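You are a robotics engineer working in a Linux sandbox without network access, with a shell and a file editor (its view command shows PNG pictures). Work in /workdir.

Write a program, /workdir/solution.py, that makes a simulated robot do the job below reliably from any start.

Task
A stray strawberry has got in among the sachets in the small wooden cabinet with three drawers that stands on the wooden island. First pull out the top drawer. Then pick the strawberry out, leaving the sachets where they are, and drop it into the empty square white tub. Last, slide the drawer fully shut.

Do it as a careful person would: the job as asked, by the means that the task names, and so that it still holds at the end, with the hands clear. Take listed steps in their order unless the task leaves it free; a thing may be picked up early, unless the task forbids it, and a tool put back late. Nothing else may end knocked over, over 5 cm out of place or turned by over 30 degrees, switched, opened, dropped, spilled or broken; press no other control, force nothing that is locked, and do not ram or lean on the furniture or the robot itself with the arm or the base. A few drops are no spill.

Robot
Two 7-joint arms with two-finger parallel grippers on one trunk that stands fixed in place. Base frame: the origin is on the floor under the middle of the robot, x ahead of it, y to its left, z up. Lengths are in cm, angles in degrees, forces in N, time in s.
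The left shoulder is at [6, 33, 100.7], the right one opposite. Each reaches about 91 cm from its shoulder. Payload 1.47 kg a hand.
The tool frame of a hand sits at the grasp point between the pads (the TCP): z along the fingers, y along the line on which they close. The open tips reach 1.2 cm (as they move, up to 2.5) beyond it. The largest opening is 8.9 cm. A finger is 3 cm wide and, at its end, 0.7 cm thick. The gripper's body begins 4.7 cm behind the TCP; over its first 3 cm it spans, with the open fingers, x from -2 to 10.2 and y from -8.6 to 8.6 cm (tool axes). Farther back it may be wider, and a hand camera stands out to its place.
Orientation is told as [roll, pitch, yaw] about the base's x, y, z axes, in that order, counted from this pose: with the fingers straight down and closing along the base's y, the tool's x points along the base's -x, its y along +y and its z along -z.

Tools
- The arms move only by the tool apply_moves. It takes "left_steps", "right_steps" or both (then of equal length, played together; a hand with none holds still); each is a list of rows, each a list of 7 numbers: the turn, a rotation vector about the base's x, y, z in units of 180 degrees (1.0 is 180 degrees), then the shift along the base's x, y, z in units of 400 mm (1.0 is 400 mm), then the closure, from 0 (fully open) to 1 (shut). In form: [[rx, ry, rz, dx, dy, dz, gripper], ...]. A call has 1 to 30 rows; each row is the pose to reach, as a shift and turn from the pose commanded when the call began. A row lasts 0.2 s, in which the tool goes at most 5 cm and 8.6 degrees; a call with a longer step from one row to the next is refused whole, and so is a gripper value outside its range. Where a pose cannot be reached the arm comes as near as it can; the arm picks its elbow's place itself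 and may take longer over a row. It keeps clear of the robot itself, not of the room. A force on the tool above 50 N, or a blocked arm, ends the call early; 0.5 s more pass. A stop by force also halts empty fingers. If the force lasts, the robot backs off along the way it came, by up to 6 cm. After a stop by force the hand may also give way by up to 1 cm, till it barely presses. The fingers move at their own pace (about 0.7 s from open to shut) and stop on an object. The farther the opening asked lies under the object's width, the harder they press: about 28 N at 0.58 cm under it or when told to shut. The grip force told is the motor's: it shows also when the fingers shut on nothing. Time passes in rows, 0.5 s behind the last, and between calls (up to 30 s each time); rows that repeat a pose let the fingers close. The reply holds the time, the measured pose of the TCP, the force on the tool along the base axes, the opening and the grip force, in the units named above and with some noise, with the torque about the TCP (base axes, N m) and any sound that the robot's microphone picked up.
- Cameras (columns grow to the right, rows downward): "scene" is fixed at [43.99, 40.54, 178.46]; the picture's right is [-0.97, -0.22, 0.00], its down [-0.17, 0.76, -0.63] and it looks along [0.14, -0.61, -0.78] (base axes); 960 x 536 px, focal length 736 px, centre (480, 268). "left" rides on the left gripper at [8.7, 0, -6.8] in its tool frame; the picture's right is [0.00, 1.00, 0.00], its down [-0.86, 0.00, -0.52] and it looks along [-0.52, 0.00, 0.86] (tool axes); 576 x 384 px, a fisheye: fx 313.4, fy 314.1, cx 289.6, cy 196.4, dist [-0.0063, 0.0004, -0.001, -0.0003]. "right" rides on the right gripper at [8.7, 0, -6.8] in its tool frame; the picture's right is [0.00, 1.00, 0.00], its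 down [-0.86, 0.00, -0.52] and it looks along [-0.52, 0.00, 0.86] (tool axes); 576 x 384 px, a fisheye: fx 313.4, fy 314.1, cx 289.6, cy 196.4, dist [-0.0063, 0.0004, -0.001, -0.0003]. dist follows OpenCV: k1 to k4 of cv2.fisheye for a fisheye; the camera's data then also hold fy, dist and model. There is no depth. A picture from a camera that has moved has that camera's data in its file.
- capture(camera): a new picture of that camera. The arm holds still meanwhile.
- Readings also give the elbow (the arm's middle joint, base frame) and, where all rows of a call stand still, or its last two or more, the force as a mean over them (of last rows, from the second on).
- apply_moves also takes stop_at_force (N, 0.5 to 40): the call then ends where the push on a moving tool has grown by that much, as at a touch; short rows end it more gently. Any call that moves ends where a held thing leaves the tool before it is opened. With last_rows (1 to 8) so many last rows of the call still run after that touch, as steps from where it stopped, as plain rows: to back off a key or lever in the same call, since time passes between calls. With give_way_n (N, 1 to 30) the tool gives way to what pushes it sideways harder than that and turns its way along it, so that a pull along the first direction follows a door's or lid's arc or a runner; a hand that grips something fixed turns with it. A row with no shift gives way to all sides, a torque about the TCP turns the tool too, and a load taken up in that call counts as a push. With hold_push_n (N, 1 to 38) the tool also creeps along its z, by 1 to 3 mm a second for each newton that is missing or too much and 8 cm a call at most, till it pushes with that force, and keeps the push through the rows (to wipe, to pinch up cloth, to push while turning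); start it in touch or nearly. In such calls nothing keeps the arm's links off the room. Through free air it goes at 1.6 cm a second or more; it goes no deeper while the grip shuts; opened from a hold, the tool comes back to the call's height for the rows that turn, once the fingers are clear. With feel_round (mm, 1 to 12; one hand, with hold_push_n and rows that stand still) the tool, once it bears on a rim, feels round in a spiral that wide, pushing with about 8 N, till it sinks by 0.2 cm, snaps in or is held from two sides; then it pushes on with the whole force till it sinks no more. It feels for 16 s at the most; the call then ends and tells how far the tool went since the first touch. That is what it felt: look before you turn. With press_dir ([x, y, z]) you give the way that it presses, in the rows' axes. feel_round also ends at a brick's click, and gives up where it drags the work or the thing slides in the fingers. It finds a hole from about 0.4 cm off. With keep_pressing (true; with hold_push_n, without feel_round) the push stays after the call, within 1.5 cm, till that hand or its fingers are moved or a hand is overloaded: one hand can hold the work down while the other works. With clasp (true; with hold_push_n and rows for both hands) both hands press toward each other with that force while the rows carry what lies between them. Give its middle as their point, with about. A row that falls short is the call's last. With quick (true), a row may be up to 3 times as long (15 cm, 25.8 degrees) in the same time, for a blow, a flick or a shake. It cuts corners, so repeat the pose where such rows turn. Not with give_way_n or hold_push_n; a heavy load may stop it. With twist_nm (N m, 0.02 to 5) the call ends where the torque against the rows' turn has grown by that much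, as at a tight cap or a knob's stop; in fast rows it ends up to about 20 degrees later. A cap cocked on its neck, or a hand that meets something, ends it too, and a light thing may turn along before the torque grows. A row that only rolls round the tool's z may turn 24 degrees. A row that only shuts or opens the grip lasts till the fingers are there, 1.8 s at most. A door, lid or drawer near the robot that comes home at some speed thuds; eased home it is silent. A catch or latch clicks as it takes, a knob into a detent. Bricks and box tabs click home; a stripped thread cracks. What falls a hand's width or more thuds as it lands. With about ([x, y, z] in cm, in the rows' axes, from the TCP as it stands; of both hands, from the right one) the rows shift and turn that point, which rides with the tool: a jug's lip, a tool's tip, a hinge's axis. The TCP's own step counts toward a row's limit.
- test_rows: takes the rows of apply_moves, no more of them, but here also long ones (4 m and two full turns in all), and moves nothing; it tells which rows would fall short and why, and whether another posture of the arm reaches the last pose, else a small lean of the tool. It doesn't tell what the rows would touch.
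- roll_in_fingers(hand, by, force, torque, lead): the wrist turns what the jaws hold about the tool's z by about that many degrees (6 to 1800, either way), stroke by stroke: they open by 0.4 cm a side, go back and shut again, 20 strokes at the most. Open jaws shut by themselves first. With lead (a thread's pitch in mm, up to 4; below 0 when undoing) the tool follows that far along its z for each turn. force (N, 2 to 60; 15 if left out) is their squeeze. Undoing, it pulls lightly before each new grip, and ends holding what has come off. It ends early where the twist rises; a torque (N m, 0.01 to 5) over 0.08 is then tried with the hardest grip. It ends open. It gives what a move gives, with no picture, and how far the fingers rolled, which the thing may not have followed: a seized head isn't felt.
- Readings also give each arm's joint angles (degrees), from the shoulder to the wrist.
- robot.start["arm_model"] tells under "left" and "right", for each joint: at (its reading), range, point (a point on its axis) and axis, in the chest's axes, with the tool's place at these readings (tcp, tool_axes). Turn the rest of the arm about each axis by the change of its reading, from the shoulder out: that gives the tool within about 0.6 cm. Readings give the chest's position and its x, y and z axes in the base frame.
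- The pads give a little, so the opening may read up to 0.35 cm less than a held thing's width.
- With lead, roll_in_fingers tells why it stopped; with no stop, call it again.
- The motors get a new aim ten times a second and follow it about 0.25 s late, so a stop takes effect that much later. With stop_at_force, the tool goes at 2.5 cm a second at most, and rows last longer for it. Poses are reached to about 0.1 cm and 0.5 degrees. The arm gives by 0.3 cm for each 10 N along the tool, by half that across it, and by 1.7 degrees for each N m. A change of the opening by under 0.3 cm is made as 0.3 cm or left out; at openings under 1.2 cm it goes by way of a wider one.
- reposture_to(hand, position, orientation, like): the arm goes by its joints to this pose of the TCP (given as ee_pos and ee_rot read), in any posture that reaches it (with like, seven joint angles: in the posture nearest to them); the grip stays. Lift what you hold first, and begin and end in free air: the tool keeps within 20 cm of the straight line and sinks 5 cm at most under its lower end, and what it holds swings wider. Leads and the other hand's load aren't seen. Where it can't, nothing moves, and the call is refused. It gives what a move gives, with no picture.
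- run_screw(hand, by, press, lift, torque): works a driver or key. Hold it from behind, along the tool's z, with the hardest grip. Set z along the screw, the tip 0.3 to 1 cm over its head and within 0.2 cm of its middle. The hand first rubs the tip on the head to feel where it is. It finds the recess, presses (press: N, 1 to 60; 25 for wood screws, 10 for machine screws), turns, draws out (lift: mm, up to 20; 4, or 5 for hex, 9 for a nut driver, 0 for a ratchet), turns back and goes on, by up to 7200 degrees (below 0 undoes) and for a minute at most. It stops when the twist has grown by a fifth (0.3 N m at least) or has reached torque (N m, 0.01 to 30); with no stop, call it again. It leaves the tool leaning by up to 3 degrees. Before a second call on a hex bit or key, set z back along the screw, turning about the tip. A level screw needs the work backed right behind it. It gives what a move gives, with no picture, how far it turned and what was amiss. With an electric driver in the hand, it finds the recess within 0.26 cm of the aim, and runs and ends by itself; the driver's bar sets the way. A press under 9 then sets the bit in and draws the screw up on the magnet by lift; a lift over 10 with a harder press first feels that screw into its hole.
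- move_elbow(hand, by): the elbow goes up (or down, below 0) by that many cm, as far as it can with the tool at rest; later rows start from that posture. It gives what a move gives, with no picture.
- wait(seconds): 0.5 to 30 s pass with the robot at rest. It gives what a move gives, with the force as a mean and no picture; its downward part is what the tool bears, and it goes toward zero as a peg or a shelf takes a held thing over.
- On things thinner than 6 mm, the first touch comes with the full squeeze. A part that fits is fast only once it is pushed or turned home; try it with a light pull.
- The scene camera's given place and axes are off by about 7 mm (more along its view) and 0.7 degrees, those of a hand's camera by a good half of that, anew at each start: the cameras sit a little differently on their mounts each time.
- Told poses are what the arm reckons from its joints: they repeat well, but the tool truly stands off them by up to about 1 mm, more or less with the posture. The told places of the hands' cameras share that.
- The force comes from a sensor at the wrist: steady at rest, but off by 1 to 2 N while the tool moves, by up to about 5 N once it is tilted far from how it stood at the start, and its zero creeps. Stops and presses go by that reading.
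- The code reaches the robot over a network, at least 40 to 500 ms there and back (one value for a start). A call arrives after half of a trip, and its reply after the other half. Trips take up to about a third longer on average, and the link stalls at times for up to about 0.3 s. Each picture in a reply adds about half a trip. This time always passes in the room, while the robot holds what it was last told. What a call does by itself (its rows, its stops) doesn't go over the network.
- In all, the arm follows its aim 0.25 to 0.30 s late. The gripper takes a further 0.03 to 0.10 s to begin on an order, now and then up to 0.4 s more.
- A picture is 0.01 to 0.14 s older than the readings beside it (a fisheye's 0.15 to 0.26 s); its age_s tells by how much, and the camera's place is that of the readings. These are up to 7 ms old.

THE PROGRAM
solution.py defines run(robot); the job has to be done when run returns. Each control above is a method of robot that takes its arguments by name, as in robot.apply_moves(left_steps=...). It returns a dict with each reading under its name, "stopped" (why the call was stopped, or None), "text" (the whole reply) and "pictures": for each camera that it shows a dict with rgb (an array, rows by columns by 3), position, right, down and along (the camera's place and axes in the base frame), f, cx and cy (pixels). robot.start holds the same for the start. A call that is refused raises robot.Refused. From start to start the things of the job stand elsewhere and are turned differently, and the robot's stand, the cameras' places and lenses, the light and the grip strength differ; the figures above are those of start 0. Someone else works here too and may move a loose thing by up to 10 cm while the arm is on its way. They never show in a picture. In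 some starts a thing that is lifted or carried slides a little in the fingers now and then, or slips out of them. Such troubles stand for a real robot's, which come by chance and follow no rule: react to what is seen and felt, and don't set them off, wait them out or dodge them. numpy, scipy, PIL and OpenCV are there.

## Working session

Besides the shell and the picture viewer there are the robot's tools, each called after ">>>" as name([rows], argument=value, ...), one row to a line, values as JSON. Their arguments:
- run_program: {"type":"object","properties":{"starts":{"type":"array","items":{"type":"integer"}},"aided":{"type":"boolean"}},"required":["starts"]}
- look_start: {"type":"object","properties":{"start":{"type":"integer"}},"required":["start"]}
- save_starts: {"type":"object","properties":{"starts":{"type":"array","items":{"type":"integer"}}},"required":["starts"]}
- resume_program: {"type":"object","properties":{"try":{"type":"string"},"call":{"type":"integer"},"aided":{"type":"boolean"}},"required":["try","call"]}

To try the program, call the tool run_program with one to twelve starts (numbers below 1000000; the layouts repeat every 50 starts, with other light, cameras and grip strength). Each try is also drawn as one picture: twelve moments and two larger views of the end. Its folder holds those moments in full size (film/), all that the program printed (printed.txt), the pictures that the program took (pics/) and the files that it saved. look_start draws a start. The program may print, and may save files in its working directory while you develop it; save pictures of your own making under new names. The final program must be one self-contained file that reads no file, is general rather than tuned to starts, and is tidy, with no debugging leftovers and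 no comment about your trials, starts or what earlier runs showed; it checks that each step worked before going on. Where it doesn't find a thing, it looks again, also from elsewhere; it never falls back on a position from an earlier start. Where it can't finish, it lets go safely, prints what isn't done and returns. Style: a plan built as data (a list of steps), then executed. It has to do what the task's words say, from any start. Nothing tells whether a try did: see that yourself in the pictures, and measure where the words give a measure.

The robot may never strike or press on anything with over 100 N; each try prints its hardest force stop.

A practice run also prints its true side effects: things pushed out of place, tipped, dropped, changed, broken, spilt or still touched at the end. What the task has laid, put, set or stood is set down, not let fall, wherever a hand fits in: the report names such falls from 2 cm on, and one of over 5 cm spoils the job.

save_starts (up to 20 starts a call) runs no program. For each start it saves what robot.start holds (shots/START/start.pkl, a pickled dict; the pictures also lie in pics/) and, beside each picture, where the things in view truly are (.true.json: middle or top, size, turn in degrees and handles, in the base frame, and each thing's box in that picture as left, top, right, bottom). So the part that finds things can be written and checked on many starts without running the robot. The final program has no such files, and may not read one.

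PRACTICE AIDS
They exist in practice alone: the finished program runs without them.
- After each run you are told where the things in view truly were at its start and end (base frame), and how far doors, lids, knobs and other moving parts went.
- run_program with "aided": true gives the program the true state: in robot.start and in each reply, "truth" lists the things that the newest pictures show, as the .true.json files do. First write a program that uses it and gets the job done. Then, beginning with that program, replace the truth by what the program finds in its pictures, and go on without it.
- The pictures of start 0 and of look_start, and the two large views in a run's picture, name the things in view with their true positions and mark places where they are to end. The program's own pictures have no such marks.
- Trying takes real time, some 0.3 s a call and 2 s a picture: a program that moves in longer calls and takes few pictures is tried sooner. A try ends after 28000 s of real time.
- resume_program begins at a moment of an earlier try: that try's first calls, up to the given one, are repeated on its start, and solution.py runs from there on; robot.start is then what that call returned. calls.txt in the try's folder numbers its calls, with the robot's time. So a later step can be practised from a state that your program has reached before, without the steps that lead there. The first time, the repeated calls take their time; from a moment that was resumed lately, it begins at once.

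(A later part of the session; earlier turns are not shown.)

```bash
cd /workdir/work && sed -n 245,355p src/e_job.py; cat src/d_arm.py; cat src/c_robot0.py; cat src/z_dev.py; cat x3.py
```

```text
        cabinet, tub, found = self.cabinet, self.tub, []
        tray, top = cabinet.tray(), cabinet.CARCASS
        beds = [("drawer", cabinet, Cabinet.TRAY_FLOOR, tray[:, :2]),
                ("cabinet", cabinet, top[1, 2], top[:, :2]),
                ("tub", tub, Tub.FLOOR, [-Tub.HALF + 1, Tub.HALF - 1]),
                ("island", tub, 0.0, [[-70, -70], [70, 70]])]
        for ray, radius in view.red_spots():
            for place, thing, height, (low, high) in beds:
                position = view.onto(ray, thing.point(0, 0, height + BERRY_RADII[2])[2])
                size = radius * np.linalg.norm(position - view.eye) / BERRY_RADII.mean()
                local = thing.local(position)[:2]
                walled = place in ("drawer", "tub")
                if (0.35 < size < 1.8 and np.all((low < local) & (local < high))
                        and (walled or self.could_have_rolled_to(position))
                        and not any(other.screens(position[None] + UP, view.eye)[0] for other in (cabinet, tub))):
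                    berry, score = fit_berry(view, place, position)
                    note("  spot", place, berry.position.round(2), "moved", (berry.position - position).round(2)[:2], "yaw %.0f size %.2f score %.2f" % (berry.yaw, size, score))  # DEV
                    if score > (0.2 if walled else 0.46):
                        found.append((score + 0.3 * walled, berry))
                    break
        return [berry for _, berry in sorted(found, key=lambda pair: -pair[0])]

    def could_have_rolled_to(self, position):
        """Whether this is near where the strawberry was lost, and nothing red was there before."""
        if self.lost_over is None or np.linalg.norm(position[:2] - self.lost_over[:2]) > 35:
            return False
        return all(np.linalg.norm(np.cross(position - eye, ray)) > 2.5 for eye, ray in self.other_reds)

    def lose_berry(self):
        self.berry = Berry("lost")
        self.lost_over = np.r_[self.arm.pose[:2], ISLAND_TOP]

    def outlooks(self):
        """What to look at for the strawberry, as arguments of look_at; None is the scene camera."""
        cabinet = self.cabinet
        tray = cabinet.point(-0.5 * cabinet.travel, 0, Cabinet.TRAY_FLOOR + 1)
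        floor = self.tub.point(0, 0, 3)
        in_drawer = [(tray, 35, 21, cabinet.yaw), (tray, 60, 24, cabinet.yaw)]
        in_tub = [(floor, 35, 26), (floor, 55, 30)]
        if self.berry.place == "drawer" or self.lost_over is None:
            return in_drawer + in_tub + [None]
        around = [(self.lost_over + turn(UP * cabinet.yaw) @ shift, 55, 38)
                  for shift in ([0, 0, 0], [0, 18, 0], [0, -14, 0], [-14, 0, 0])]
        last_seen = [] if self.berry.position is None else [(self.berry.position, 45, 24)]
        nearer = sorted([in_drawer[0], in_tub[0]], key=lambda aim: np.linalg.norm((aim[0] - self.lost_over)[:2]))
        return last_seen + [None] + nearer + around + [in_drawer[1], in_tub[1], None]

    def find_berry(self):
        """Look for the strawberry where it should be, then wherever it may have fallen."""
        for outlook in self.outlooks():
            try:
                view = self.look_at(*outlook) if outlook else self.look("scene")
            except Trouble:
                continue
            self.world.follow(view, self.cabinet)
            dev_track(self, view, self.cabinet, "")  # DEV
            if not self.drawer_out():
                raise Trouble("the drawer is not open")
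            for berry in self.berries(view):
                self.berry = berry
                return
        self.berry = Berry("lost")
        raise Trouble("the strawberry is nowhere to be seen")

    # -------- the drawer

    def handle_holds(self, stroke):
        """Ways to take the handle from which it can be moved inward by stroke."""
        arm, cabinet = self.arm, self.cabinet
        tilt, depth, roll = grid([80, 70, 88, 60], [0.8, 1.3], [90, 270]).T
        poses = arm.poses(cabinet.handle(), np.outer(depth, UP), tilt, cabinet.yaw, roll)
        costs = np.abs(tilt - 78) + 20 * depth + 0.2 * roll
        shape = self.shape(self.HANDLE_OPENING, 0.4)
        for entry, target in self.approaches(poses, costs, lambda pose: [drawn_back(pose, 7)], shape, 0.4, "handle"):
            yield entry, target, shifted(target, stroke * cabinet.inward), shifted(entry, stroke * cabinet.inward)

    def take_handle(self, stroke):
        arm, cabinet = self.arm, self.cabinet
        arm.set_opening(self.HANDLE_OPENING)
        for attempt in range(4):
            expected = cabinet.handle()
            entry, target = self.travel(self.handle_holds(stroke))[:2]
            self.see_cabinet(self.look())
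            error = cabinet.handle() - expected
            if np.linalg.norm(error) < 0.6 and sweep(arm.pose, entry) < 1:
                self.enter(Approach(entry, shifted(target, error)))
                arm.set_opening(0.0, give_way_n=1.5)
                if not 0.35 < arm.opening < 1.4:
                    raise Trouble("the fingers missed the handle")
                self.cabinet_home = cabinet.point(self.drawn_nearer, 0, 0)
                return
        raise Trouble("the handle does not stay in one place")

    def slide(self, distance, pace, **options):
        """Move the held handle inward, or outward if the distance is negative.

        Beyond the ends of the drawer's travel the cabinet moves along.
        """
        arm, cabinet, before = self.arm, self.cabinet, self.arm.pose[:3]
        arm.move(shifted(arm.pose, distance * cabinet.inward), pace, **options)
        self.way_out = drawn_back(arm.pose, 7)
        moved = (arm.pose[:3] - before) @ cabinet.inward
        travel = np.clip(cabinet.travel - moved, 0, Cabinet.FULL_TRAVEL)
        cabinet.pose[:2] += (moved + travel - cabinet.travel) * cabinet.inward[:2]
        cabinet.pose[4] = travel
        self.drawn_nearer = cabinet.local(self.cabinet_home)[0]
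        self.world.doubt(cabinet, place=0.2, yaw=0.5, travel=0.2)

    def leave_handle(self):
        self.arm.set_opening(self.HANDLE_OPENING)
        self.leave()


def tool_axes(poses):
    """The tool's axes at hand poses.

    A hand pose is the TCP's x, y and z, the fingers' lean from straight down toward x and toward
    y, and their twist. The twist is not wrapped: it tells which way round the wrist has rolled.
    """
    poses = np.asarray(poses, float)
    lean = np.stack([poses[..., 4], -poses[..., 3], 0 * poses[..., 3]], -1)
    return turn(lean) @ turn(UP * poses[..., 5:]) @ FINGERS_DOWN


def hand_points(poses, shape):
    """The points of a shape in tool axes at each of the poses, in batches."""
    for batch in np.array_split(poses, len(poses) // 100 + 1):
        yield shape @ tool_axes(batch).transpose(0, 2, 1) + batch[:, None, :3]


def shifted(pose, shift):
    return pose + np.r_[shift, 0, 0, 0]


def drawn_back(pose, distance):
    return shifted(pose, -distance * tool_axes(pose)[:, 2])


def sweep(start, goal):
    """About how far the hand's parts travel between two poses."""
    change = goal - start
    return np.linalg.norm(change[..., :3], axis=-1) + 0.2 * np.linalg.norm(change[..., 3:], axis=-1)


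def poses_between(start, goal, spacing):
    return np.linspace(start, goal, int(sweep(start, goal) / spacing) + 2)


class Arm:
    """One arm: its readings, its reach and straight moves of its hand."""

    TCP_TO_WRIST = 24.68
    WRIST_OFFSET = 7.6
    SHOULDER_TO_WRIST = 64.88

    def __init__(self, robot, side):
        self.robot, self.side = robot, side
        self.sign = 1 if side == "left" else -1
        start = robot.start
        in_chest = np.array(start["arm_model"][side]["point"][0])
        self.shoulder = start["chest position"] + in_chest @ np.array(start["chest axes"])
        angles = start[f"{side}_joint angles"]
        self.read(start, self.sign * (180 + angles[6] - angles[0] - angles[2]))
        self.asked_opening = FULL_OPENING

    def read(self, reply, expected_twist):
        def reading(name):
            return np.array(reply[f"{self.side}_{name}"], float)

        self.axes = Rotation.from_euler("xyz", reading("ee_rot"), degrees=True).as_matrix() @ FINGERS_DOWN
        fingers = self.axes[:, 2]
        lean = unit(fingers[:2]) * np.degrees(np.arccos(np.clip(-fingers[2], -1, 1)))
        twist = bearing(turn([-lean[1], lean[0], 0]) @ -self.axes[:, 0])
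        self.pose = np.r_[reading("ee_pos"), lean, expected_twist + wrap(twist - expected_twist)]
        self.elbow, self.force = reading("elbow"), reading("force")
        self.opening, self.grip_force = float(reading("grip_width")), float(reading("grasp_force"))
        self.angles = reading("joint angles")  # DEV

    def balls(self):
        """Balls (x, y, z, radius) that cover the arm, to leave it out of the pictures."""
        tcp, fingers = self.pose[:3], self.axes[:, 2]
        flange = tcp - self.TCP_TO_WRIST * fingers
        aside = np.cross(np.cross(fingers, self.elbow - flange), fingers)
        wrist = flange + self.WRIST_OFFSET * unit(aside)
        links = [(self.shoulder, self.elbow, 7.5), (self.elbow, wrist, 6.5),
                 (wrist, flange, 6.0), (flange, tcp - 9 * fingers, 5.0)]
        hand = hand_shape(self.opening, 0.8)
        hand = hand[(hand[:, 2] > -8) & (hand[:, 0] < 5)] @ self.axes.T + tcp
        parts = [(np.linspace(a, b, 10), radius) for a, b, radius in links] + [(hand, 0.5)]
        return np.vstack([np.column_stack([points, np.full(len(points), r)]) for points, r in parts])

    def poses(self, point, in_tool, tilt, azimuth, roll):
        """Poses that bring tool points onto a point, with the fingers tilted toward an azimuth.

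        At roll 0 the camera is under the fingers, at 90 on their inner side, at 180 over them.
        """
        tilt, azimuth, roll = np.broadcast_arrays(np.atleast_1d(tilt), azimuth, roll)
        poses = np.column_stack([np.zeros((len(tilt), 3)), tilt[:, None] * heading(azimuth)[:, :2],
                                 azimuth + self.sign * roll])
        poses[:, :3] = point - (tool_axes(poses) @ np.asarray(in_tool, float)[..., None])[..., 0]
        return poses

    def toward(self, point):
        return bearing(point - self.shoulder)

    def spare_reach(self, poses):
        """How much farther the arm could stretch at these poses."""
        fingers = tool_axes(poses)[..., 2]
        span = poses[..., :3] - self.TCP_TO_WRIST * fingers - self.shoulder
        along = np.sum(span * fingers, -1)
        across = np.linalg.norm(np.cross(span, fingers), axis=-1)
        return self.SHOULDER_TO_WRIST - np.hypot(along, across - self.WRIST_OFFSET)

    def rows(self, poses):
        turns = Rotation.from_matrix(tool_axes(poses) @ self.axes.T).as_rotvec(degrees=True)
        closure = np.full(len(poses), 1 - self.asked_opening / FULL_OPENING)
        rows = np.column_stack([turns / 180, (poses[:, :3] - self.pose[:3]) / 40, closure])
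        return {f"{self.side}_steps": rows.tolist()}

    def can_follow(self, path):
        """Whether the robot finds the way through these poses within the arm's reach."""
        legs = list(zip([self.pose] + path, path))
        spacing = max(sum(sweep(*leg) for leg in legs) / (29 - len(legs)), 2.0)
        poses = np.vstack([poses_between(*leg, spacing)[1:] for leg in legs])
        text = self.robot.test_rows(**self.rows(poses))["text"]
        if "fall short" in text: note("test_rows", np.round(path).astype(int).tolist(), text[text.index("(") :][:110])  # DEV
        return "fall short" not in text

    def move(self, goal, pace=2.5, **options):
        """Go straight to a pose, by pace cm a row on average. Returns why it stopped, if it did."""
        change = goal - self.pose
        attitudes = Rotation.from_matrix(tool_axes(np.linspace(self.pose, goal, 11)))
        turning = 10 * np.degrees((attitudes[1:] * attitudes[:-1].inv()).magnitude().max())
        extent = max(np.linalg.norm(change[:3]), 0.5 * turning)
        share = np.linspace(0, 1, int(extent / pace) + 3)[1:]
        poses = self.pose + np.outer(share * share * (3 - 2 * share), change)
        for batch in np.array_split(poses, len(poses) // 30 + 1):
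            reply = self.robot.apply_moves(**self.rows(batch), **options)
            self.read(reply, (self.pose[5] + batch[-1, 5]) / 2)
            note("move", self.side, goal.round(1), "->", (self.pose - goal).round(2), self.angles.round(), "F", self.force, "grip", self.opening, self.grip_force, reply["stopped"], [l for l in reply["text"].split("\n") if l.startswith("heard") or "reach" in l], t=reply["time_s"])  # DEV
            if reply["stopped"]:
                return str(reply["stopped"])
        return "out of reach" if sweep(self.pose, goal) > 1.0 else None

    def go(self, goal, pace=2.5, **options):
        stopped = self.move(goal, pace, **options)
        if stopped:
            raise Trouble(f"the {self.side} hand stopped on its way: {stopped}")

    def unwind(self, azimuth):
        """Go by the joints to a plain posture high up near the shoulder, facing the azimuth."""
        pose = self.poses(self.shoulder + 33 * heading(azimuth) + 30 * UP, [0, 0, 0], 45, azimuth, 180)[0]
        orientation = Rotation.from_matrix(tool_axes(pose) @ FINGERS_DOWN).as_euler("xyz", degrees=True)
        reply = self.robot.reposture_to(hand=self.side, position=pose[:3].tolist(), orientation=orientation.tolist(),
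                                        like=[float(-self.sign * azimuth), -55, 0, 125, 0, 65, 0])
        self.read(reply, pose[5])
        note("unwind", pose.round(1), (self.pose - pose).round(2), self.angles.round(), reply["stopped"], t=reply["time_s"])  # DEV

    def set_opening(self, opening, **options):
        self.asked_opening = min(opening, FULL_OPENING)
        self.read(self.robot.apply_moves(**self.rows(self.pose[None]), **options), self.pose[5])
        note("grip", round(opening, 2), "->", self.opening, self.grip_force, "F", self.force, self.pose.round(2))  # DEV

# ---------------------------------------------------------------- the robot

FINGERS_DOWN = np.diag([-1.0, 1.0, -1.0])
FINGER_HALF_WIDTH = 1.55
CAMERA_PLACE = np.array([8.7, 0.0, -6.8])
CAMERA_SIGHT = np.array([-0.42, 0.0, 0.91])


def fingertip(opening):
    """How far the fingertips reach beyond the TCP."""
    return np.sqrt(5.5 ** 2 - (opening / 2 - 0.9) ** 2) - 3.0


@functools.lru_cache(64)
def hand_shape(opening, spacing):
    """Points on the surface of the gripper, its camera and the wrist, in tool axes."""
    tip, half = fingertip(opening), opening / 2

    def slab(z0, z1, x0, x1, y0, y1, spacing):
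        """Surface of a solid whose x and y spans run from x0, y0 at z0 to x1, y1 at z1."""
        spans = [max(np.ptp(x0), np.ptp(x1)), max(np.ptp(y0), np.ptp(y1)), abs(z1 - z0)]
        steps = [max(spacing, 0.8), max(spacing, 0.8), spacing]
        t = grid(*[np.linspace(0, 1, int(np.ceil(s / d)) + 1) for s, d in zip(spans, steps)])
        t = t[np.any((t == 0) | (t == 1), 1)]
        x = np.outer(1 - t[:, 2], x0) + np.outer(t[:, 2], x1)
        y = np.outer(1 - t[:, 2], y0) + np.outer(t[:, 2], y1)
        return np.column_stack([x[:, 0] + t[:, 0] * np.diff(x)[:, 0], y[:, 0] + t[:, 1] * np.diff(y)[:, 0],
                                z0 + t[:, 2] * (z1 - z0)])

    pad, back, link = (half, half + 0.75), (half, half + 1.3), (half, half + 2.0)
    knuckle = (half, min(half + 5.0, 8.7))
    finger = np.vstack([
        slab(tip, tip - 3.9, (-1.55, 1.55), (-1.55, 1.55), pad, pad, spacing),
        slab(tip - 0.9, tip - 4.0, (-0.8, 0.8), (-0.8, 0.8), back, back, spacing),
        slab(tip - 3.9, tip - 7.0, (-1.5, 1.5), (-1.5, 1.5), link, knuckle, spacing),
        slab(tip - 7.0, tip - 9.5, (-0.8, 0.8), (-0.8, 0.8), knuckle, knuckle, max(spacing, 1.0))])
    wide = max(spacing, 1.2)
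    return np.vstack([
        finger, finger * [1, -1, 1],
        slab(-4.7, -8.0, (-2.2, 2.2), (-2.75, 2.75), (-5.1, 5.1), (-5.1, 5.1), spacing),
        slab(-8.0, -15.0, (-2.75, 2.75), (-3.8, 3.8), (-5.1, 5.1), (-4.8, 4.8), wide),
        slab(-15.0, -29.0, (-4.2, 4.2), (-4.2, 4.2), (-4.2, 4.2), (-4.2, 4.2), 2.5),
        slab(-8.3, -12.2, (-5.8, -3.3), (-5.8, -3.3), (-1.7, 1.7), (-1.7, 1.7), wide),
        slab(-6.3, -10.0, (7.4, 11.0), (7.4, 11.0), (-1.3, 1.3), (-1.3, 1.3), wide),
        slab(-8.6, -13.0, (7.0, 9.0), (2.0, 4.5), (-0.6, 0.6), (-0.6, 0.6), wide)])



import pickle, time, traceback
DEV = dict(t=0.0, truth={}, views=[])
np.set_printoptions(suppress=True, linewidth=200)


LOG = []
_print = print


def print(*a):
    LOG.append(" ".join(map(str, a)))
    if not LOG[-1].startswith("Step"): _print(*a)


def note(*a, t=None):
    if t is not None: DEV["t"] = t
    LOG.append(" ".join(map(str, ("[%.0f]" % DEV["t"],) + a)))


def dev_truth(reply):
    for t in reply.get("truth") or []:
        DEV["truth"][t["name"]] = t
    DEV["fresh"] = [t["name"] for t in reply.get("truth") or []]


def dev_view(job, view, picture):
    view.number = len(DEV["views"])
    pic = dict(picture); pic["rgb"] = cv2.imencode(".png", np.asarray(picture["rgb"], np.uint8))[1]
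    DEV["views"].append(dict(camera=view.camera, picture=pic, balls=np.vstack([a.balls() for a in job.arms]).astype(np.float32),
                             mean=job.world.mean.copy(), cov=job.world.cov.copy(), truth=dict(DEV["truth"]), t=DEV["t"]))


def dev_track(job, view, thing, fits):
    T, err = DEV["truth"], ""
    if thing.name == "cabinet" and "sweetener drawer" in T:
        d = T["sweetener drawer"]
        err = "handle err %s travel true %s berry %s" % ((thing.handle() - d["handles"][0]).round(2), d["now"], T.get("strawberry", {}).get("centre"))
    if thing.name == "tub" and "plastic tub" in T:
        d = T["plastic tub"]
        err = "err %s" % (thing.pose[:2] - d["centre"][:2]).round(2)
    DEV["views"][view.number]["after"] = job.world.mean.copy()
    note("  see #%d" % view.number, view.camera, thing.name, fits, getattr(job.world, "last_fit", None), thing.pose.round(2), err)


_run = run


def run(robot):
    t = time.process_time()
    try:
        _run(robot)
    except Exception:
        traceback.print_exc()
        print(traceback.format_exc())
    print("cpu", round(time.process_time() - t, 1))
    open("log.txt", "w").write("\n".join(LOG) + "\n")
    pickle.dump(DEV["views"], open("views.pkl", "wb"))


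class Dropper:
    """practice only: lets the berry go after a set way"""
    def __init__(s, robot, way): s.r, s.left, s.job = robot, way, None
    def __getattr__(s, k): return getattr(s.r, k)
    def apply_moves(s, **kw):
        job = DEV.get("job")
        if job is None or s.left is None or not job.holds_berry(): return s.r.apply_moves(**kw)
        key = job.arm.side + "_steps"; rows = np.array(kw[key]); d = 40 * np.linalg.norm(rows[:, 3:6], axis=1)
        if d[-1] < s.left:
            s.left -= d[-1]; return s.r.apply_moves(**kw)
        k = int(np.argmax(d >= s.left)); rows[k:, 6] = 1 - 4.6 / 8.88; kw[key] = rows[:k + 3].tolist(); s.left = None
        r = dict(s.r.apply_moves(**kw)); r["stopped"] = "test drop at %s" % np.round(r[job.arm.side + "_ee_pos"]); return r


_run2, _init = run, Job.__init__
def init(self, robot): _init(self, robot); DEV["job"] = self
Job.__init__ = init


def run(robot):
    rng = np.random.default_rng(int(abs(sum(robot.start["left_ee_pos"])) * 100))
    _run2(Dropper(robot, rng.uniform(5, 38)))
```

```bash
cd /workdir/work && cat src/b_vision.py
```

```text
# ---------------------------------------------------------------- pictures

class View:
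    """One picture, its camera and maps of what its pixels look like."""

    def __init__(self, camera, picture, robot_balls):
        self.camera = camera
        u, _, v = np.linalg.svd(np.column_stack([picture[k] for k in ("right", "down", "along")]))
        self.told_axes, self.told_eye = u @ v, np.array(picture["position"], float)
        self.focal = np.array([picture["f"], picture.get("fy", picture["f"])], float)
        self.centre = np.array([picture["cx"], picture["cy"]], float)
        self.fisheye = np.array(picture["dist"]) if picture.get("model") == "fisheye" else None
        self.correct(np.zeros(6))
        self.rgb = cv2.GaussianBlur(np.asarray(picture["rgb"], np.float32), (0, 0), 0.8)
        self.height, self.width = self.rgb.shape[:2]
        self._classify()
        self._mask(robot_balls)

    def _classify(self):
        r, g, b = np.moveaxis(self.rgb + 10.0, -1, 0)
        light = np.log((r + g + b) / 3)
        warmth = np.log(r / b)
        bright = (light > np.median(light)) & (r < 258)
        cast = np.clip(np.percentile(warmth[bright], 8), -0.15, 0.2) if bright.any() else 0.0
        warmth -= cast
        hue = (np.log(g / b) - cast / 2) / np.maximum(warmth, 0.05)
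        self.features = np.stack([light, warmth], -1)
        grey = ramp(np.abs(warmth), 0.42, 0.22)
        self.looks = {
            "plain": grey * ramp(np.abs(light - cv2.GaussianBlur(light, (0, 0), 2.5)), 0.2, 0.08),
            "pale": grey * ramp(light - np.median(light), -0.7, -0.3),
            "wood": ramp(warmth, 0.15, 0.3) * ramp(warmth, 1.4, 1.1) * ramp(hue, 0.42, 0.55),
            "coloured": 1 - grey,
            "red": ramp(np.log(r / g) - cast / 2, 0.45, 0.8) * ramp(hue, 0.26, 0.14),
        }

    def _mask(self, balls):
        free = np.ones((self.height, self.width), np.uint8)
        offset = balls[:, :3] - self.eye
        distance = np.linalg.norm(offset, axis=1)
        ahead = (offset @ self.axes[:, 2] > 0.4 * distance) & (distance > 2 * balls[:, 3])
        radii = self.focal[0] * balls[ahead, 3] / (offset[ahead] @ self.axes[:, 2]) + 3
        for (x, y), radius in zip(self.project(balls[ahead, :3]), radii):
            cv2.circle(free, (int(x), int(y)), int(radius), 0, -1)
        free[:3], free[-3:], free[:, :3], free[:, -3:] = 0, 0, 0, 0
        self.free = free.astype(np.float32)

    def correct(self, error):
        """Apply a mounting error: a shift and a turn in the camera's own axes."""
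        self.eye = self.told_eye + self.told_axes @ error[:3]
        self.axes = self.told_axes @ turn(error[3:])

    def _stretch(self, angle):
        return 1 + sum(k * angle ** (2 * n + 2) for n, k in enumerate(self.fisheye))

    def project(self, points):
        q = (points - self.eye) @ self.axes
        if self.fisheye is None:
            scale = 1 / np.maximum(q[..., 2], 1e-3)
        else:
            radius = np.hypot(q[..., 0], q[..., 1]) + 1e-9
            angle = np.minimum(np.arctan2(radius, q[..., 2]), 1.5)
            scale = angle * self._stretch(angle) / radius
        return q[..., :2] * scale[..., None] * self.focal + self.centre

    def rays(self, pixels):
        m = (np.asarray(pixels, float) - self.centre) / self.focal
        radius = np.linalg.norm(m, axis=-1, keepdims=True) + 1e-9
        if self.fisheye is None:
            angle = np.arctan(radius)
        else:
            angle = radius
            for _ in range(5):
                angle = radius / self._stretch(angle)
        return np.concatenate([m / radius * np.sin(angle), np.cos(angle)], -1) @ self.axes.T

    def at(self, image, pixels):
        """Values of a map at the nearest pixels."""
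        x = np.clip(pixels[..., 0] + 0.5, 0, self.width - 1).astype(int)
        y = np.clip(pixels[..., 1] + 0.5, 0, self.height - 1).astype(int)
        return image[y, x]

    def between(self, image, pixels):
        """Interpolated values of a map."""
        return map_coordinates(image, [pixels[..., 1], pixels[..., 0]], order=1, mode="nearest")

    def onto(self, rays, height):
        """Where rays of this camera come down to a height."""
        return self.eye + rays * (height - self.eye[2]) / np.minimum(rays[..., 2:], -1e-3)

    def red_spots(self):
        """Each red patch's central ray and angular radius."""
        red = (self.looks["red"] > 0.5).astype(np.uint8)
        joined = cv2.morphologyEx(red, cv2.MORPH_CLOSE, np.ones((3, 3), np.uint8))
        for contour in cv2.findContours(joined, cv2.RETR_EXTERNAL, cv2.CHAIN_APPROX_SIMPLE)[0]:
            if cv2.contourArea(contour) >= 15:
                inside = cv2.fillConvexPoly(np.zeros_like(joined), cv2.convexHull(contour), 1)
                rays = self.rays(np.argwhere(inside)[:, ::-1])
                yield unit(rays.mean(0)), np.sqrt(2 * rays.var(0).sum())


# ---------------------------------------------------------------- the things and their shapes

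Outline = namedtuple("Outline", "points along inward look slides")


class Thing:
    """A rigid shape on the island. Its pose is x, y, yaw, lift and a drawer's travel."""

    def __init__(self, pose):
        self.pose = pose

    @staticmethod
    def place(points, poses):
        """Points of the shape in the base frame, for one pose or many."""
        poses = np.asarray(poses)[..., None, :]
        cos, sin = np.cos(np.radians(poses[..., 2])), np.sin(np.radians(poses[..., 2]))
        x, y, z = points[..., 0], points[..., 1], points[..., 2]
        return np.stack([poses[..., 0] + cos * x - sin * y, poses[..., 1] + sin * x + cos * y,
                         ISLAND_TOP + poses[..., 3] + z], -1)

    def point(self, x, y, z):
        return self.place(np.array([[x, y, z]], float), self.pose)[0]

    def local(self, points):
        return (points - self.point(0, 0, 0)) @ turn(UP * self.yaw)

    @property
    def yaw(self):
        return float(self.pose[2])

    def distance(self, points):
        return box_distance(self.local(points), self.boxes())

    def screens(self, points, eye):
        return screened(self.local(points), self.local(eye), self.boxes())

    def moved(self, pose):
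        return type(self)(np.array(pose, float))

    def alternatives(self):
        """Clusters of poses that it may have instead."""
        steps = np.linspace(-0.6, 0.6, 7)
        cluster = self.pose + grid(steps, steps, np.linspace(-3, 3, 5), [0], [0])
        return [cluster + shift for shift in grid([-1.4, 0, 1.4], [-1.4, 0, 1.4], [0], [0], [0])]


class Cabinet(Thing):
    """Origin under the middle of the carcass's front; x points into it, y to its left."""

    name = "cabinet"
    yaw_span = 180.0
    FULL_TRAVEL = 12.0
    PITCH = 10.62
    HANDLE = (-4.45, 0.0, 26.1)
    CARCASS = box(0, 18, -10.98, 10.98, 0, 33)
    FRONT = box(-1.7, -0.37, -10.02, 10.02, 22.08, 30.85)
    TRAY = box(-0.37, 15.4, -9.54, 9.54, 22.4, 26.58)
    TRAY_WALL = 0.5
    TRAY_FLOOR = 23.1
    SACHET_THICKNESS = 0.4

    @property
    def travel(self):
        return float(self.pose[4])

    @property
    def inward(self):
        return heading(self.yaw)

    def handle(self):
        return self.point(*self.HANDLE) - self.travel * self.inward

    def alternatives(self):
        """Also those with the drawer out by another length and the carcass or the handle in place."""
        clusters, steps = super().alternatives(), [-0.3, 0, 0.3]
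        cluster = self.pose + grid(steps, steps, [0], [0], steps)
        for change in np.linspace(0, self.FULL_TRAVEL, 15) - self.travel:
            for carcass_follows in (0, 1):
                clusters.append(cluster + change * np.r_[carcass_follows * self.inward[:2], 0, 0, 1])
        return clusters

    def fronts(self):
        return [self.FRONT - [self.travel * (k == 0), 0, self.PITCH * k] for k in range(3)]

    def tray(self):
        return self.TRAY - [self.travel, 0, 0]

    def boxes(self, top_handle=True):
        (x0, y0, z0), (x1, y1, z1) = self.tray()
        wall = self.TRAY_WALL
        tray = [box(x0, x1, y0, y1, z0, self.TRAY_FLOOR),
                box(x0, x0 + wall, y0, y1, z0, z1),
                box(x0, x1, y0, y0 + wall, z0, z1), box(x0, x1, y1 - wall, y1, z0, z1)]
        x, _, z = self.HANDLE
        bow = box(x - 0.45, self.FRONT[0, 0], -4.3, 4.3, z - 0.45, z + 0.45)
        handles = [bow - [self.travel * (k == 0), 0, self.PITCH * k] for k in range(3)]
        return [self.CARCASS] + self.fronts() + tray + handles[0 if top_handle else 1:]

    def screens(self, points, eye):
        return screened(self.local(points), self.local(eye), self.boxes()[:8])

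    def patches(self):
        """Groups of points on the faces, with their look and the share that must have it."""
        top = grid([1.5, 6, 11, 16.5], [-9.5, 0, 9.5], [33])
        fronts = grid([-1.7], [-8, -5.5, 5.5, 8], [6, 16, 24, 28.5])
        fronts[fronts[:, 2] > 22, 0] -= self.travel
        beside = grid([-1.7], [-13.5, 13.5], [10, 16, 22, 28])
        return [(top, "wood", 1.0), (fronts, "pale", 1.0), (beside, "coloured", 0.5)]

    def outline(self, eye):
        """Points on those edges that stand out as seen from the eye."""
        seen_from = self.local(eye)
        parts = [(self.CARCASS, "wood", False)]
        parts += [(front, "pale", k == 0) for k, front in enumerate(self.fronts())]
        if self.travel > 4:
            parts.append((np.minimum(self.tray(), [0, 99, 99]), "pale", True))
        rows, axes = [], np.eye(3)
        for number, (corners, look, slides) in enumerate(parts):
            for a, i, j in itertools.product(range(3), (0, 1), (0, 1)):
                b, c = (a + 1) % 3, (a + 2) % 3
                normals = [axes[b] * (2 * i - 1), axes[c] * (2 * j - 1)]
                base = axes[b] * corners[i, b] + axes[c] * corners[j, c]
                facing = [(seen_from - base) @ n > 0 for n in normals]
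                length = corners[1, a] - corners[0, a]
                lid_edge = number == 0 and (a, i, j) == (1, 1, 0) and all(facing)
                if (facing[0] == facing[1] and not lid_edge) or length < 3:
                    continue
                if number == 4 and (a, j) != (0, 1):
                    continue
                inward = -normals[1 if facing[0] else 0]
                for t in np.linspace(0.7, length - 0.7, int(length / 1.3)):
                    rows.append((base + axes[a] * (corners[0, a] + t), axes[a], inward, look, slides))
        outline = Outline(*map(np.array, zip(*rows)))
        shown = ~screened(outline.points, seen_from, [part[0] for part in parts])
        return Outline(*(column[shown] for column in outline))


class Tub(Thing):
    """Origin under its middle."""

    name = "tub"
    yaw_span = 90.0
    HALF = np.array([5.9, 6.4])
    HEIGHT = 10.0
    FLOOR = 0.5
    RIM = 0.7
    CORNER = 2.0
    TAPER = 1.15

    def boxes(self):
        (x, y), wall, top = self.HALF, self.RIM + 0.3, self.HEIGHT
        return [box(-x, x, -y, wall - y, 0, top), box(-x, x, y - wall, y, 0, top),
                box(-x, wall - x, -y, y, 0, top), box(x - wall, x, -y, y, 0, top)]

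    def overlap(self, points):
        """How far the tub would have to slide to get out of each point's way, negative if it needn't."""
        local = self.local(points)
        height = local[..., 2]
        beyond = np.abs(local[..., :2]) - self.HALF + self.CORNER
        outside = np.linalg.norm(np.maximum(beyond, 0), axis=-1) + np.minimum(beyond.max(-1), 0)
        inside = self.CORNER - outside - self.TAPER * (1 - height / self.HEIGHT)
        return np.where(height < self.HEIGHT + 0.4, inside, -np.inf)

    def ring(self, inset, height, count):
        """Points on the straight parts of a ring round the tub, and their outward normals."""
        points, normals = [], []
        for axis, sign in itertools.product((0, 1), (-1, 1)):
            reach = self.HALF[1 - axis] - self.CORNER
            for t in np.linspace(-reach, reach, count):
                normal = np.eye(3)[axis] * sign
                points.append(normal * (self.HALF[axis] - inset) + np.eye(3)[1 - axis] * t + UP * height)
                normals.append(normal)
        return np.array(points), np.array(normals)

    def patches(self):
        return [(grid([-3, 0, 3], [-3.3, 0, 3.3], [self.HEIGHT]), "plain", 1.0),
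                (self.ring(2.0, self.HEIGHT, 4)[0], "plain", 0.9),
                (self.ring(0.5, self.HEIGHT, 3)[0], "pale", 0.7),
                (self.ring(-1.8, self.HEIGHT, 3)[0], "coloured", 0.5)]

    def outline(self, eye):
        seen_from = self.local(eye)
        outer, out = self.ring(0, self.HEIGHT, 9)
        inner, _ = self.ring(self.RIM, self.HEIGHT, 9)
        foot, _ = self.ring(self.TAPER, 0, 9)
        far = np.sum((seen_from - outer) * out, 1) < 0
        leaning = unit(out - UP * self.TAPER / self.HEIGHT)
        wall_shows = np.sum((seen_from - outer) * leaning, 1) > 0
        points = np.vstack([outer[~wall_shows], inner[~far], foot[wall_shows]])
        normals = np.vstack([out[~wall_shows], out[~far], out[wall_shows]])
        inward = np.vstack([-out[~wall_shows], out[~far], np.tile(UP, (wall_shows.sum(), 1))])
        return Outline(points, np.cross(UP, normals), inward, np.full(len(points), "pale"),
                       np.zeros(len(points), bool))


class Berry(namedtuple("Berry", "place position yaw", defaults=(None, None))):
    """On or in what the strawberry is, its middle, and the bearing of its long axis."""

    def width(self, direction):
        return 2 * float(np.linalg.norm(direction @ turn(UP * self.yaw) * BERRY_RADII))


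# ---------------------------------------------------------------- finding and following them

Hit = namedtuple("Hit", "pose merit view")
Fit = namedtuple("Fit", "mean cov share score")


class Trace:
    """A thing's outline as one picture shows it."""

    def __init__(self, view, thing, screens):
        self.view, self.thing = view, thing
        outline = thing.outline(view.eye)
        points = thing.place(outline.points, thing.pose)
        self.total = len(points)
        shown = view.at(view.free, view.project(points)) > 0
        for other in screens:
            shown &= ~other.screens(points, view.eye)
        self.outline = outline = Outline(*(column[shown] for column in outline))
        self.count = int(shown.sum())
        self.pixels = self.project(thing.pose)
        step = [view.project(thing.place(outline.points + 0.1 * way, thing.pose)) - self.pixels
                for way in (outline.along, outline.inward)]
        self.along = unit(step[0])
        self.inward = self.along[:, ::-1] * [-1, 1]
        self.inward *= np.where(np.sum(self.inward * step[1], 1) < 0, -1, 1)[:, None]
        self.scale = view.focal[0] / np.linalg.norm(points[shown] - view.eye, axis=1)

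    def project(self, poses):
        poses = np.asarray(poses)
        slid = (poses[..., 4:] - self.thing.pose[4]) * self.outline.slides
        points = self.outline.points - slid[..., None] * [1, 0, 0]
        return self.view.project(self.thing.place(points, poses))

    def right_look(self, pixels):
        """How far the pixels (outline points along the last axis) look like the thing."""
        view = self.view
        return np.where(self.outline.look == "wood", view.at(view.looks["wood"], pixels),
                        view.at(view.looks["pale"], pixels))

    def contrast(self, poses, width):
        """For each pose, how strongly the outline's points lie on edges about that wide."""
        view, pixels, total = self.view, self.project(poses), 0.0
        for share in (0.4, 1.0):
            step = self.inward * np.maximum(share * width * self.scale, 1.5 * share + 0.5)[:, None]
            jump = view.at(view.features, pixels + step) - view.at(view.features, pixels - step)
            total += np.tanh(np.linalg.norm(jump, axis=-1) / 0.3) * self.right_look(pixels + step)
        return total.sum(-1) / 2

    def match(self, reach):
        """The best edge within each point's reach in pixels: its place and whether it is one."""
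        view = self.view
        offsets = np.arange(-np.max(reach) - 1, np.max(reach) + 1.01, 0.25)
        line = self.pixels + offsets[:, None, None] * self.inward
        band = line + np.array([-1.5, 0, 1.5])[:, None, None, None] * self.along
        profile = np.stack([view.between(view.rgb[..., k], band).mean(0) for k in range(3)], -1)
        jump = np.linalg.norm(profile[8:] - profile[:-8], axis=-1)
        level = np.maximum(profile[8:], profile[:-8]).mean(-1) + 40
        offsets, line = offsets[4:-4], line[4:-4]
        fitting = 0.25 + 0.75 * self.right_look(line + 2.5 * self.inward)
        peak = np.zeros(jump.shape, bool)
        peak[1:-1] = (jump[1:-1] >= jump[:-2]) & (jump[1:-1] > jump[2:])
        strength = peak * fitting * np.tanh(jump / level / 0.5) * (np.abs(offsets[:, None]) <= reach)
        best = np.argmax(strength * np.exp(-0.4 * (offsets[:, None] / reach) ** 2), 0)
        each = np.arange(self.count)
        return line[best, each], strength[best, each] > 0.2


def best_of(view, thing, cluster, width, screens):
    """The pose of a cluster at which the thing's outline lies best on the picture's edges."""
    trace = Trace(view, thing.moved(cluster.mean(0)), screens)
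    scores = trace.contrast(cluster, width) * (trace.count >= 12)
    return Hit(cluster[np.argmax(scores)], scores.max() / (0.6 * trace.count + 0.4 * trace.total + 1), view)


def search(view, thing, poses, screens):
    """The poses, among those given or near them, that fit the picture best, with their merits."""
    rough = np.ones(len(poses))
    for points, look, share in thing.patches():
        live = np.flatnonzero(rough > 0.2)
        image = view.looks[look] * view.free + 0.45 * (1 - view.free)
        for chunk in np.array_split(live, len(live) // 20000 + 1):
            found = view.at(image, view.project(thing.place(points, poses[chunk]))).mean(1)
            rough[chunk] *= np.minimum(found / share, 1.0) + 0.1 * found * (share < 1)
    hits = []
    for _ in range(30):
        if rough.max() < 0.25:
            break
        pose = poses[np.argmax(rough)]
        prior = min(rough.max(), 1.0)
        rough[(np.linalg.norm(poses[:, :2] - pose[:2], axis=1) < 3.1)
              & (np.abs(wrap(poses[:, 2] - pose[2])) < 20)] = 0
        for width in (2.0, 1.2, 0.6, 0.3):
            steps = np.arange(-2, 3) * width
            cluster = pose + grid(0.5 * steps, 0.5 * steps, 3.5 * steps, [0], [0])
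            pose, merit, _ = best_of(view, thing, cluster, width, screens)
        hits.append(Hit(pose, np.sqrt(prior) * merit, view))
    return hits


def fit_berry(view, place, position):
    """The strawberry near this position whose outline best parts red from the rest, and how well."""
    circle = heading(np.arange(0.0, 360.0, 10.0))[:, :2]
    for span, yaw_step in ((1.5, 45), (0.3, 10)):
        steps = np.linspace(-span, span, 13) * view.focal[0] / np.linalg.norm(position - view.eye)
        trials = grid(steps, steps, np.arange(0, 180, yaw_step))
        rays = view.rays(view.project(position) + trials[:, :2])
        middles = view.onto(rays, position[2])
        shapes = turn(UP * trials[:, 2:]) * BERRY_RADII
        facing = unit(np.linalg.solve(shapes, rays[..., None])[..., 0])
        across = unit(np.cross(facing, view.axes[:, 0]))
        rims = circle @ np.stack([across, np.cross(facing, across)], 1) @ shapes.transpose(0, 2, 1)
        core, *rings = [view.between(view.looks["red"], view.project(middles[:, None] + scale * rims)).mean(1)
                        for scale in (0.4, 0.8, 0.92, 1.0, 1.05, 1.13, 1.25)]
        scores = np.array([0.4, 0.4, 0.2, -0.2, -0.4, -0.4]) @ rings
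        best = np.argmax(scores)
        position = middles[best]
    return Berry(place, position, trials[best, 2]), min(scores[best], core[best] - 0.15)


class World:
    """Kalman estimate of the cameras' mounting errors and of the cabinet's and the tub's poses."""

    SLOTS = {"scene": slice(0, 6), "left": slice(6, 12), "right": slice(12, 18),
             "cabinet": slice(18, 23), "tub": slice(23, 28)}

    def __init__(self):
        self.mean = np.zeros(28)
        self.cov = np.diag(np.square([0.7, 0.7, 1.0] + [0.7] * 3 + [0.4] * 12
                                     + [2, 2, 5, 0.1, 0.1] + [2, 2, 5, 0.1, 0.01]))
        self.cabinet = Cabinet(self.mean[self.SLOTS["cabinet"]])
        self.tub = Tub(self.mean[self.SLOTS["tub"]])
        self.found = []

    def doubt(self, thing, place=0.0, yaw=0.0, travel=0.0):
        """Allow for the thing having moved by about this much."""
        slot = self.SLOTS[thing.name]
        self.cov[slot, slot] += np.diag(np.square([place, place, yaw, 0, travel]))

    def screens(self, thing):
        return [other for other in self.found if other is not thing]

    def adopt(self, view):
        view.correct(self.mean[self.SLOTS[view.camera]])

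    def fit(self, view, thing, pose):
        """The estimate as it would be with the thing's outline drawn from this pose onto the edges."""
        camera, slot = self.SLOTS[view.camera], self.SLOTS[thing.name]
        mean, used = self.mean.copy(), np.r_[camera, slot]
        mean[slot] = pose
        jump = mean - self.mean
        prior = self.cov + np.outer(jump, jump)
        prior[slot, slot] += 0.01 * (jump @ jump) * np.diag([1, 1, 4, 0, 1])
        information = np.linalg.inv(prior)
        for reach in (0.7, 0.5, 0.35, 0.25, 0.16):
            view.correct(mean[camera])
            trace = Trace(view, thing.moved(mean[slot]), self.screens(thing))
            if trace.count < 12:
                return None
            pixels = np.clip(reach * trace.scale, 2.0, 25.0)
            edges, real = trace.match(pixels)
            noise = np.hypot(1.2, 0.09 * trace.scale)

            def misfit(values):
                view.correct(values[:6])
                return np.sum((trace.project(values[6:]) - edges) * trace.inward, 1)

            for _ in range(3):
                miss = misfit(mean[used])
                slope = np.zeros((trace.count, len(mean)))
                for index, nudge in zip(used, 0.01 * np.eye(len(used))):
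                    slope[:, index] = (misfit(mean[used] + nudge) - miss) / 0.01
                weight = real / (1 + (miss / (0.35 * pixels)) ** 2) / noise ** 2
                total = information + slope.T @ (weight[:, None] * slope)
                mean -= np.linalg.solve(total, slope.T @ (weight * miss) + information @ (mean - self.mean))
        good = real & (np.abs(misfit(mean[used])) < noise)
        parts = [trace.outline.slides, ~trace.outline.slides]
        share = min([good.mean()] + [good[part].mean() + 0.1 for part in parts if part.sum() >= 15])
        shows_travel = good & (trace.outline.along[:, 0] == 0)
        if abs(pose[4] - thing.pose[4]) > 0.7 and min(shows_travel[part].sum() for part in parts) < 10:
            return None
        return Fit(mean, np.linalg.inv(total), share, (share - 0.5) * np.sqrt(trace.count))

    def follow(self, view, thing, widely=True):
        """Fit the thing to the picture where it is thought to be, or widely at its alternatives too.

        True if it fits, False if it doesn't, None if too little of it would show to tell.
        """
        best = self.fit(view, thing, thing.pose)
        self.adopt(view)
        if best is None:
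            return None
        self.last_fit = [round(float(best.share), 2), round(float(best.score), 1)]  # DEV
        if widely and best.share < 0.88:
            hits = [best_of(view, thing, cluster, 0.3, self.screens(thing)) for cluster in thing.alternatives()]
            hits.sort(key=lambda hit: -hit.merit)
            others = [self.fit(view, thing, hit.pose) for hit in hits[:3]]
            better = [fit for fit in others if fit and fit.score > max(best.score + 0.5, 1.7)]
            best = max(better, key=lambda fit: fit.score, default=best)
            self.last_fit += [round(float(best.share), 2), round(float(best.score), 1)]  # DEV
        fits = bool(best.share > 0.62)
        if fits:
            self.mean[:], self.cov = best.mean, best.cov
        self.adopt(view)
        return fits

    def find(self, views, thing, near=None):
        """Search the pictures for the thing, anywhere or near a point; True if it is found."""
        centre, span, step = ([55, 0], [70, 115], 2.0) if near is None else (near, [14, 14], 1.5)
        poses = grid(*[np.arange(c - s, c + s, step) for c, s in zip(centre, span)],
                     np.arange(-thing.yaw_span, thing.yaw_span, 12.0), [thing.pose[3]], [thing.pose[4]])
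        poses = poses[np.hypot(poses[:, 0], poses[:, 1]) > 30]
        if thing is self.cabinet:
            poses = poses[np.abs(wrap(poses[:, 2] - bearing(poses.T))) < 75]
        for view in views:
            self.adopt(view)
        hits = [search(view, thing, poses, self.screens(thing)) for view in views]

        def votes(hit):
            return hit.merit + sum(max((other.merit ** 2 for other in seen
                                        if np.linalg.norm(other.pose[:2] - hit.pose[:2]) < 3), default=0)
                                   for seen in hits)

        likely = sorted((hit for seen in hits for hit in seen if hit.merit > 0.42), key=votes, reverse=True)
        self.last_merits = [round(float(x), 2) for x in (likely[0].merit, votes(likely[0]), *max([(votes(h), h.merit) for seen in hits for h in seen if np.linalg.norm(h.pose[:2] - likely[0].pose[:2]) > 4], default=(0, 0)))] if likely else []  # DEV
        for pose, _, view in likely[:3]:
            kept = self.mean.copy(), self.cov.copy()
            thing.pose[:] = pose
            self.doubt(thing, place=2.0, yaw=5.0)
            if self.follow(view, thing):
                if thing not in self.found:
                    self.found.append(thing)
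                return True
            self.mean[:], self.cov = kept
        return False
```

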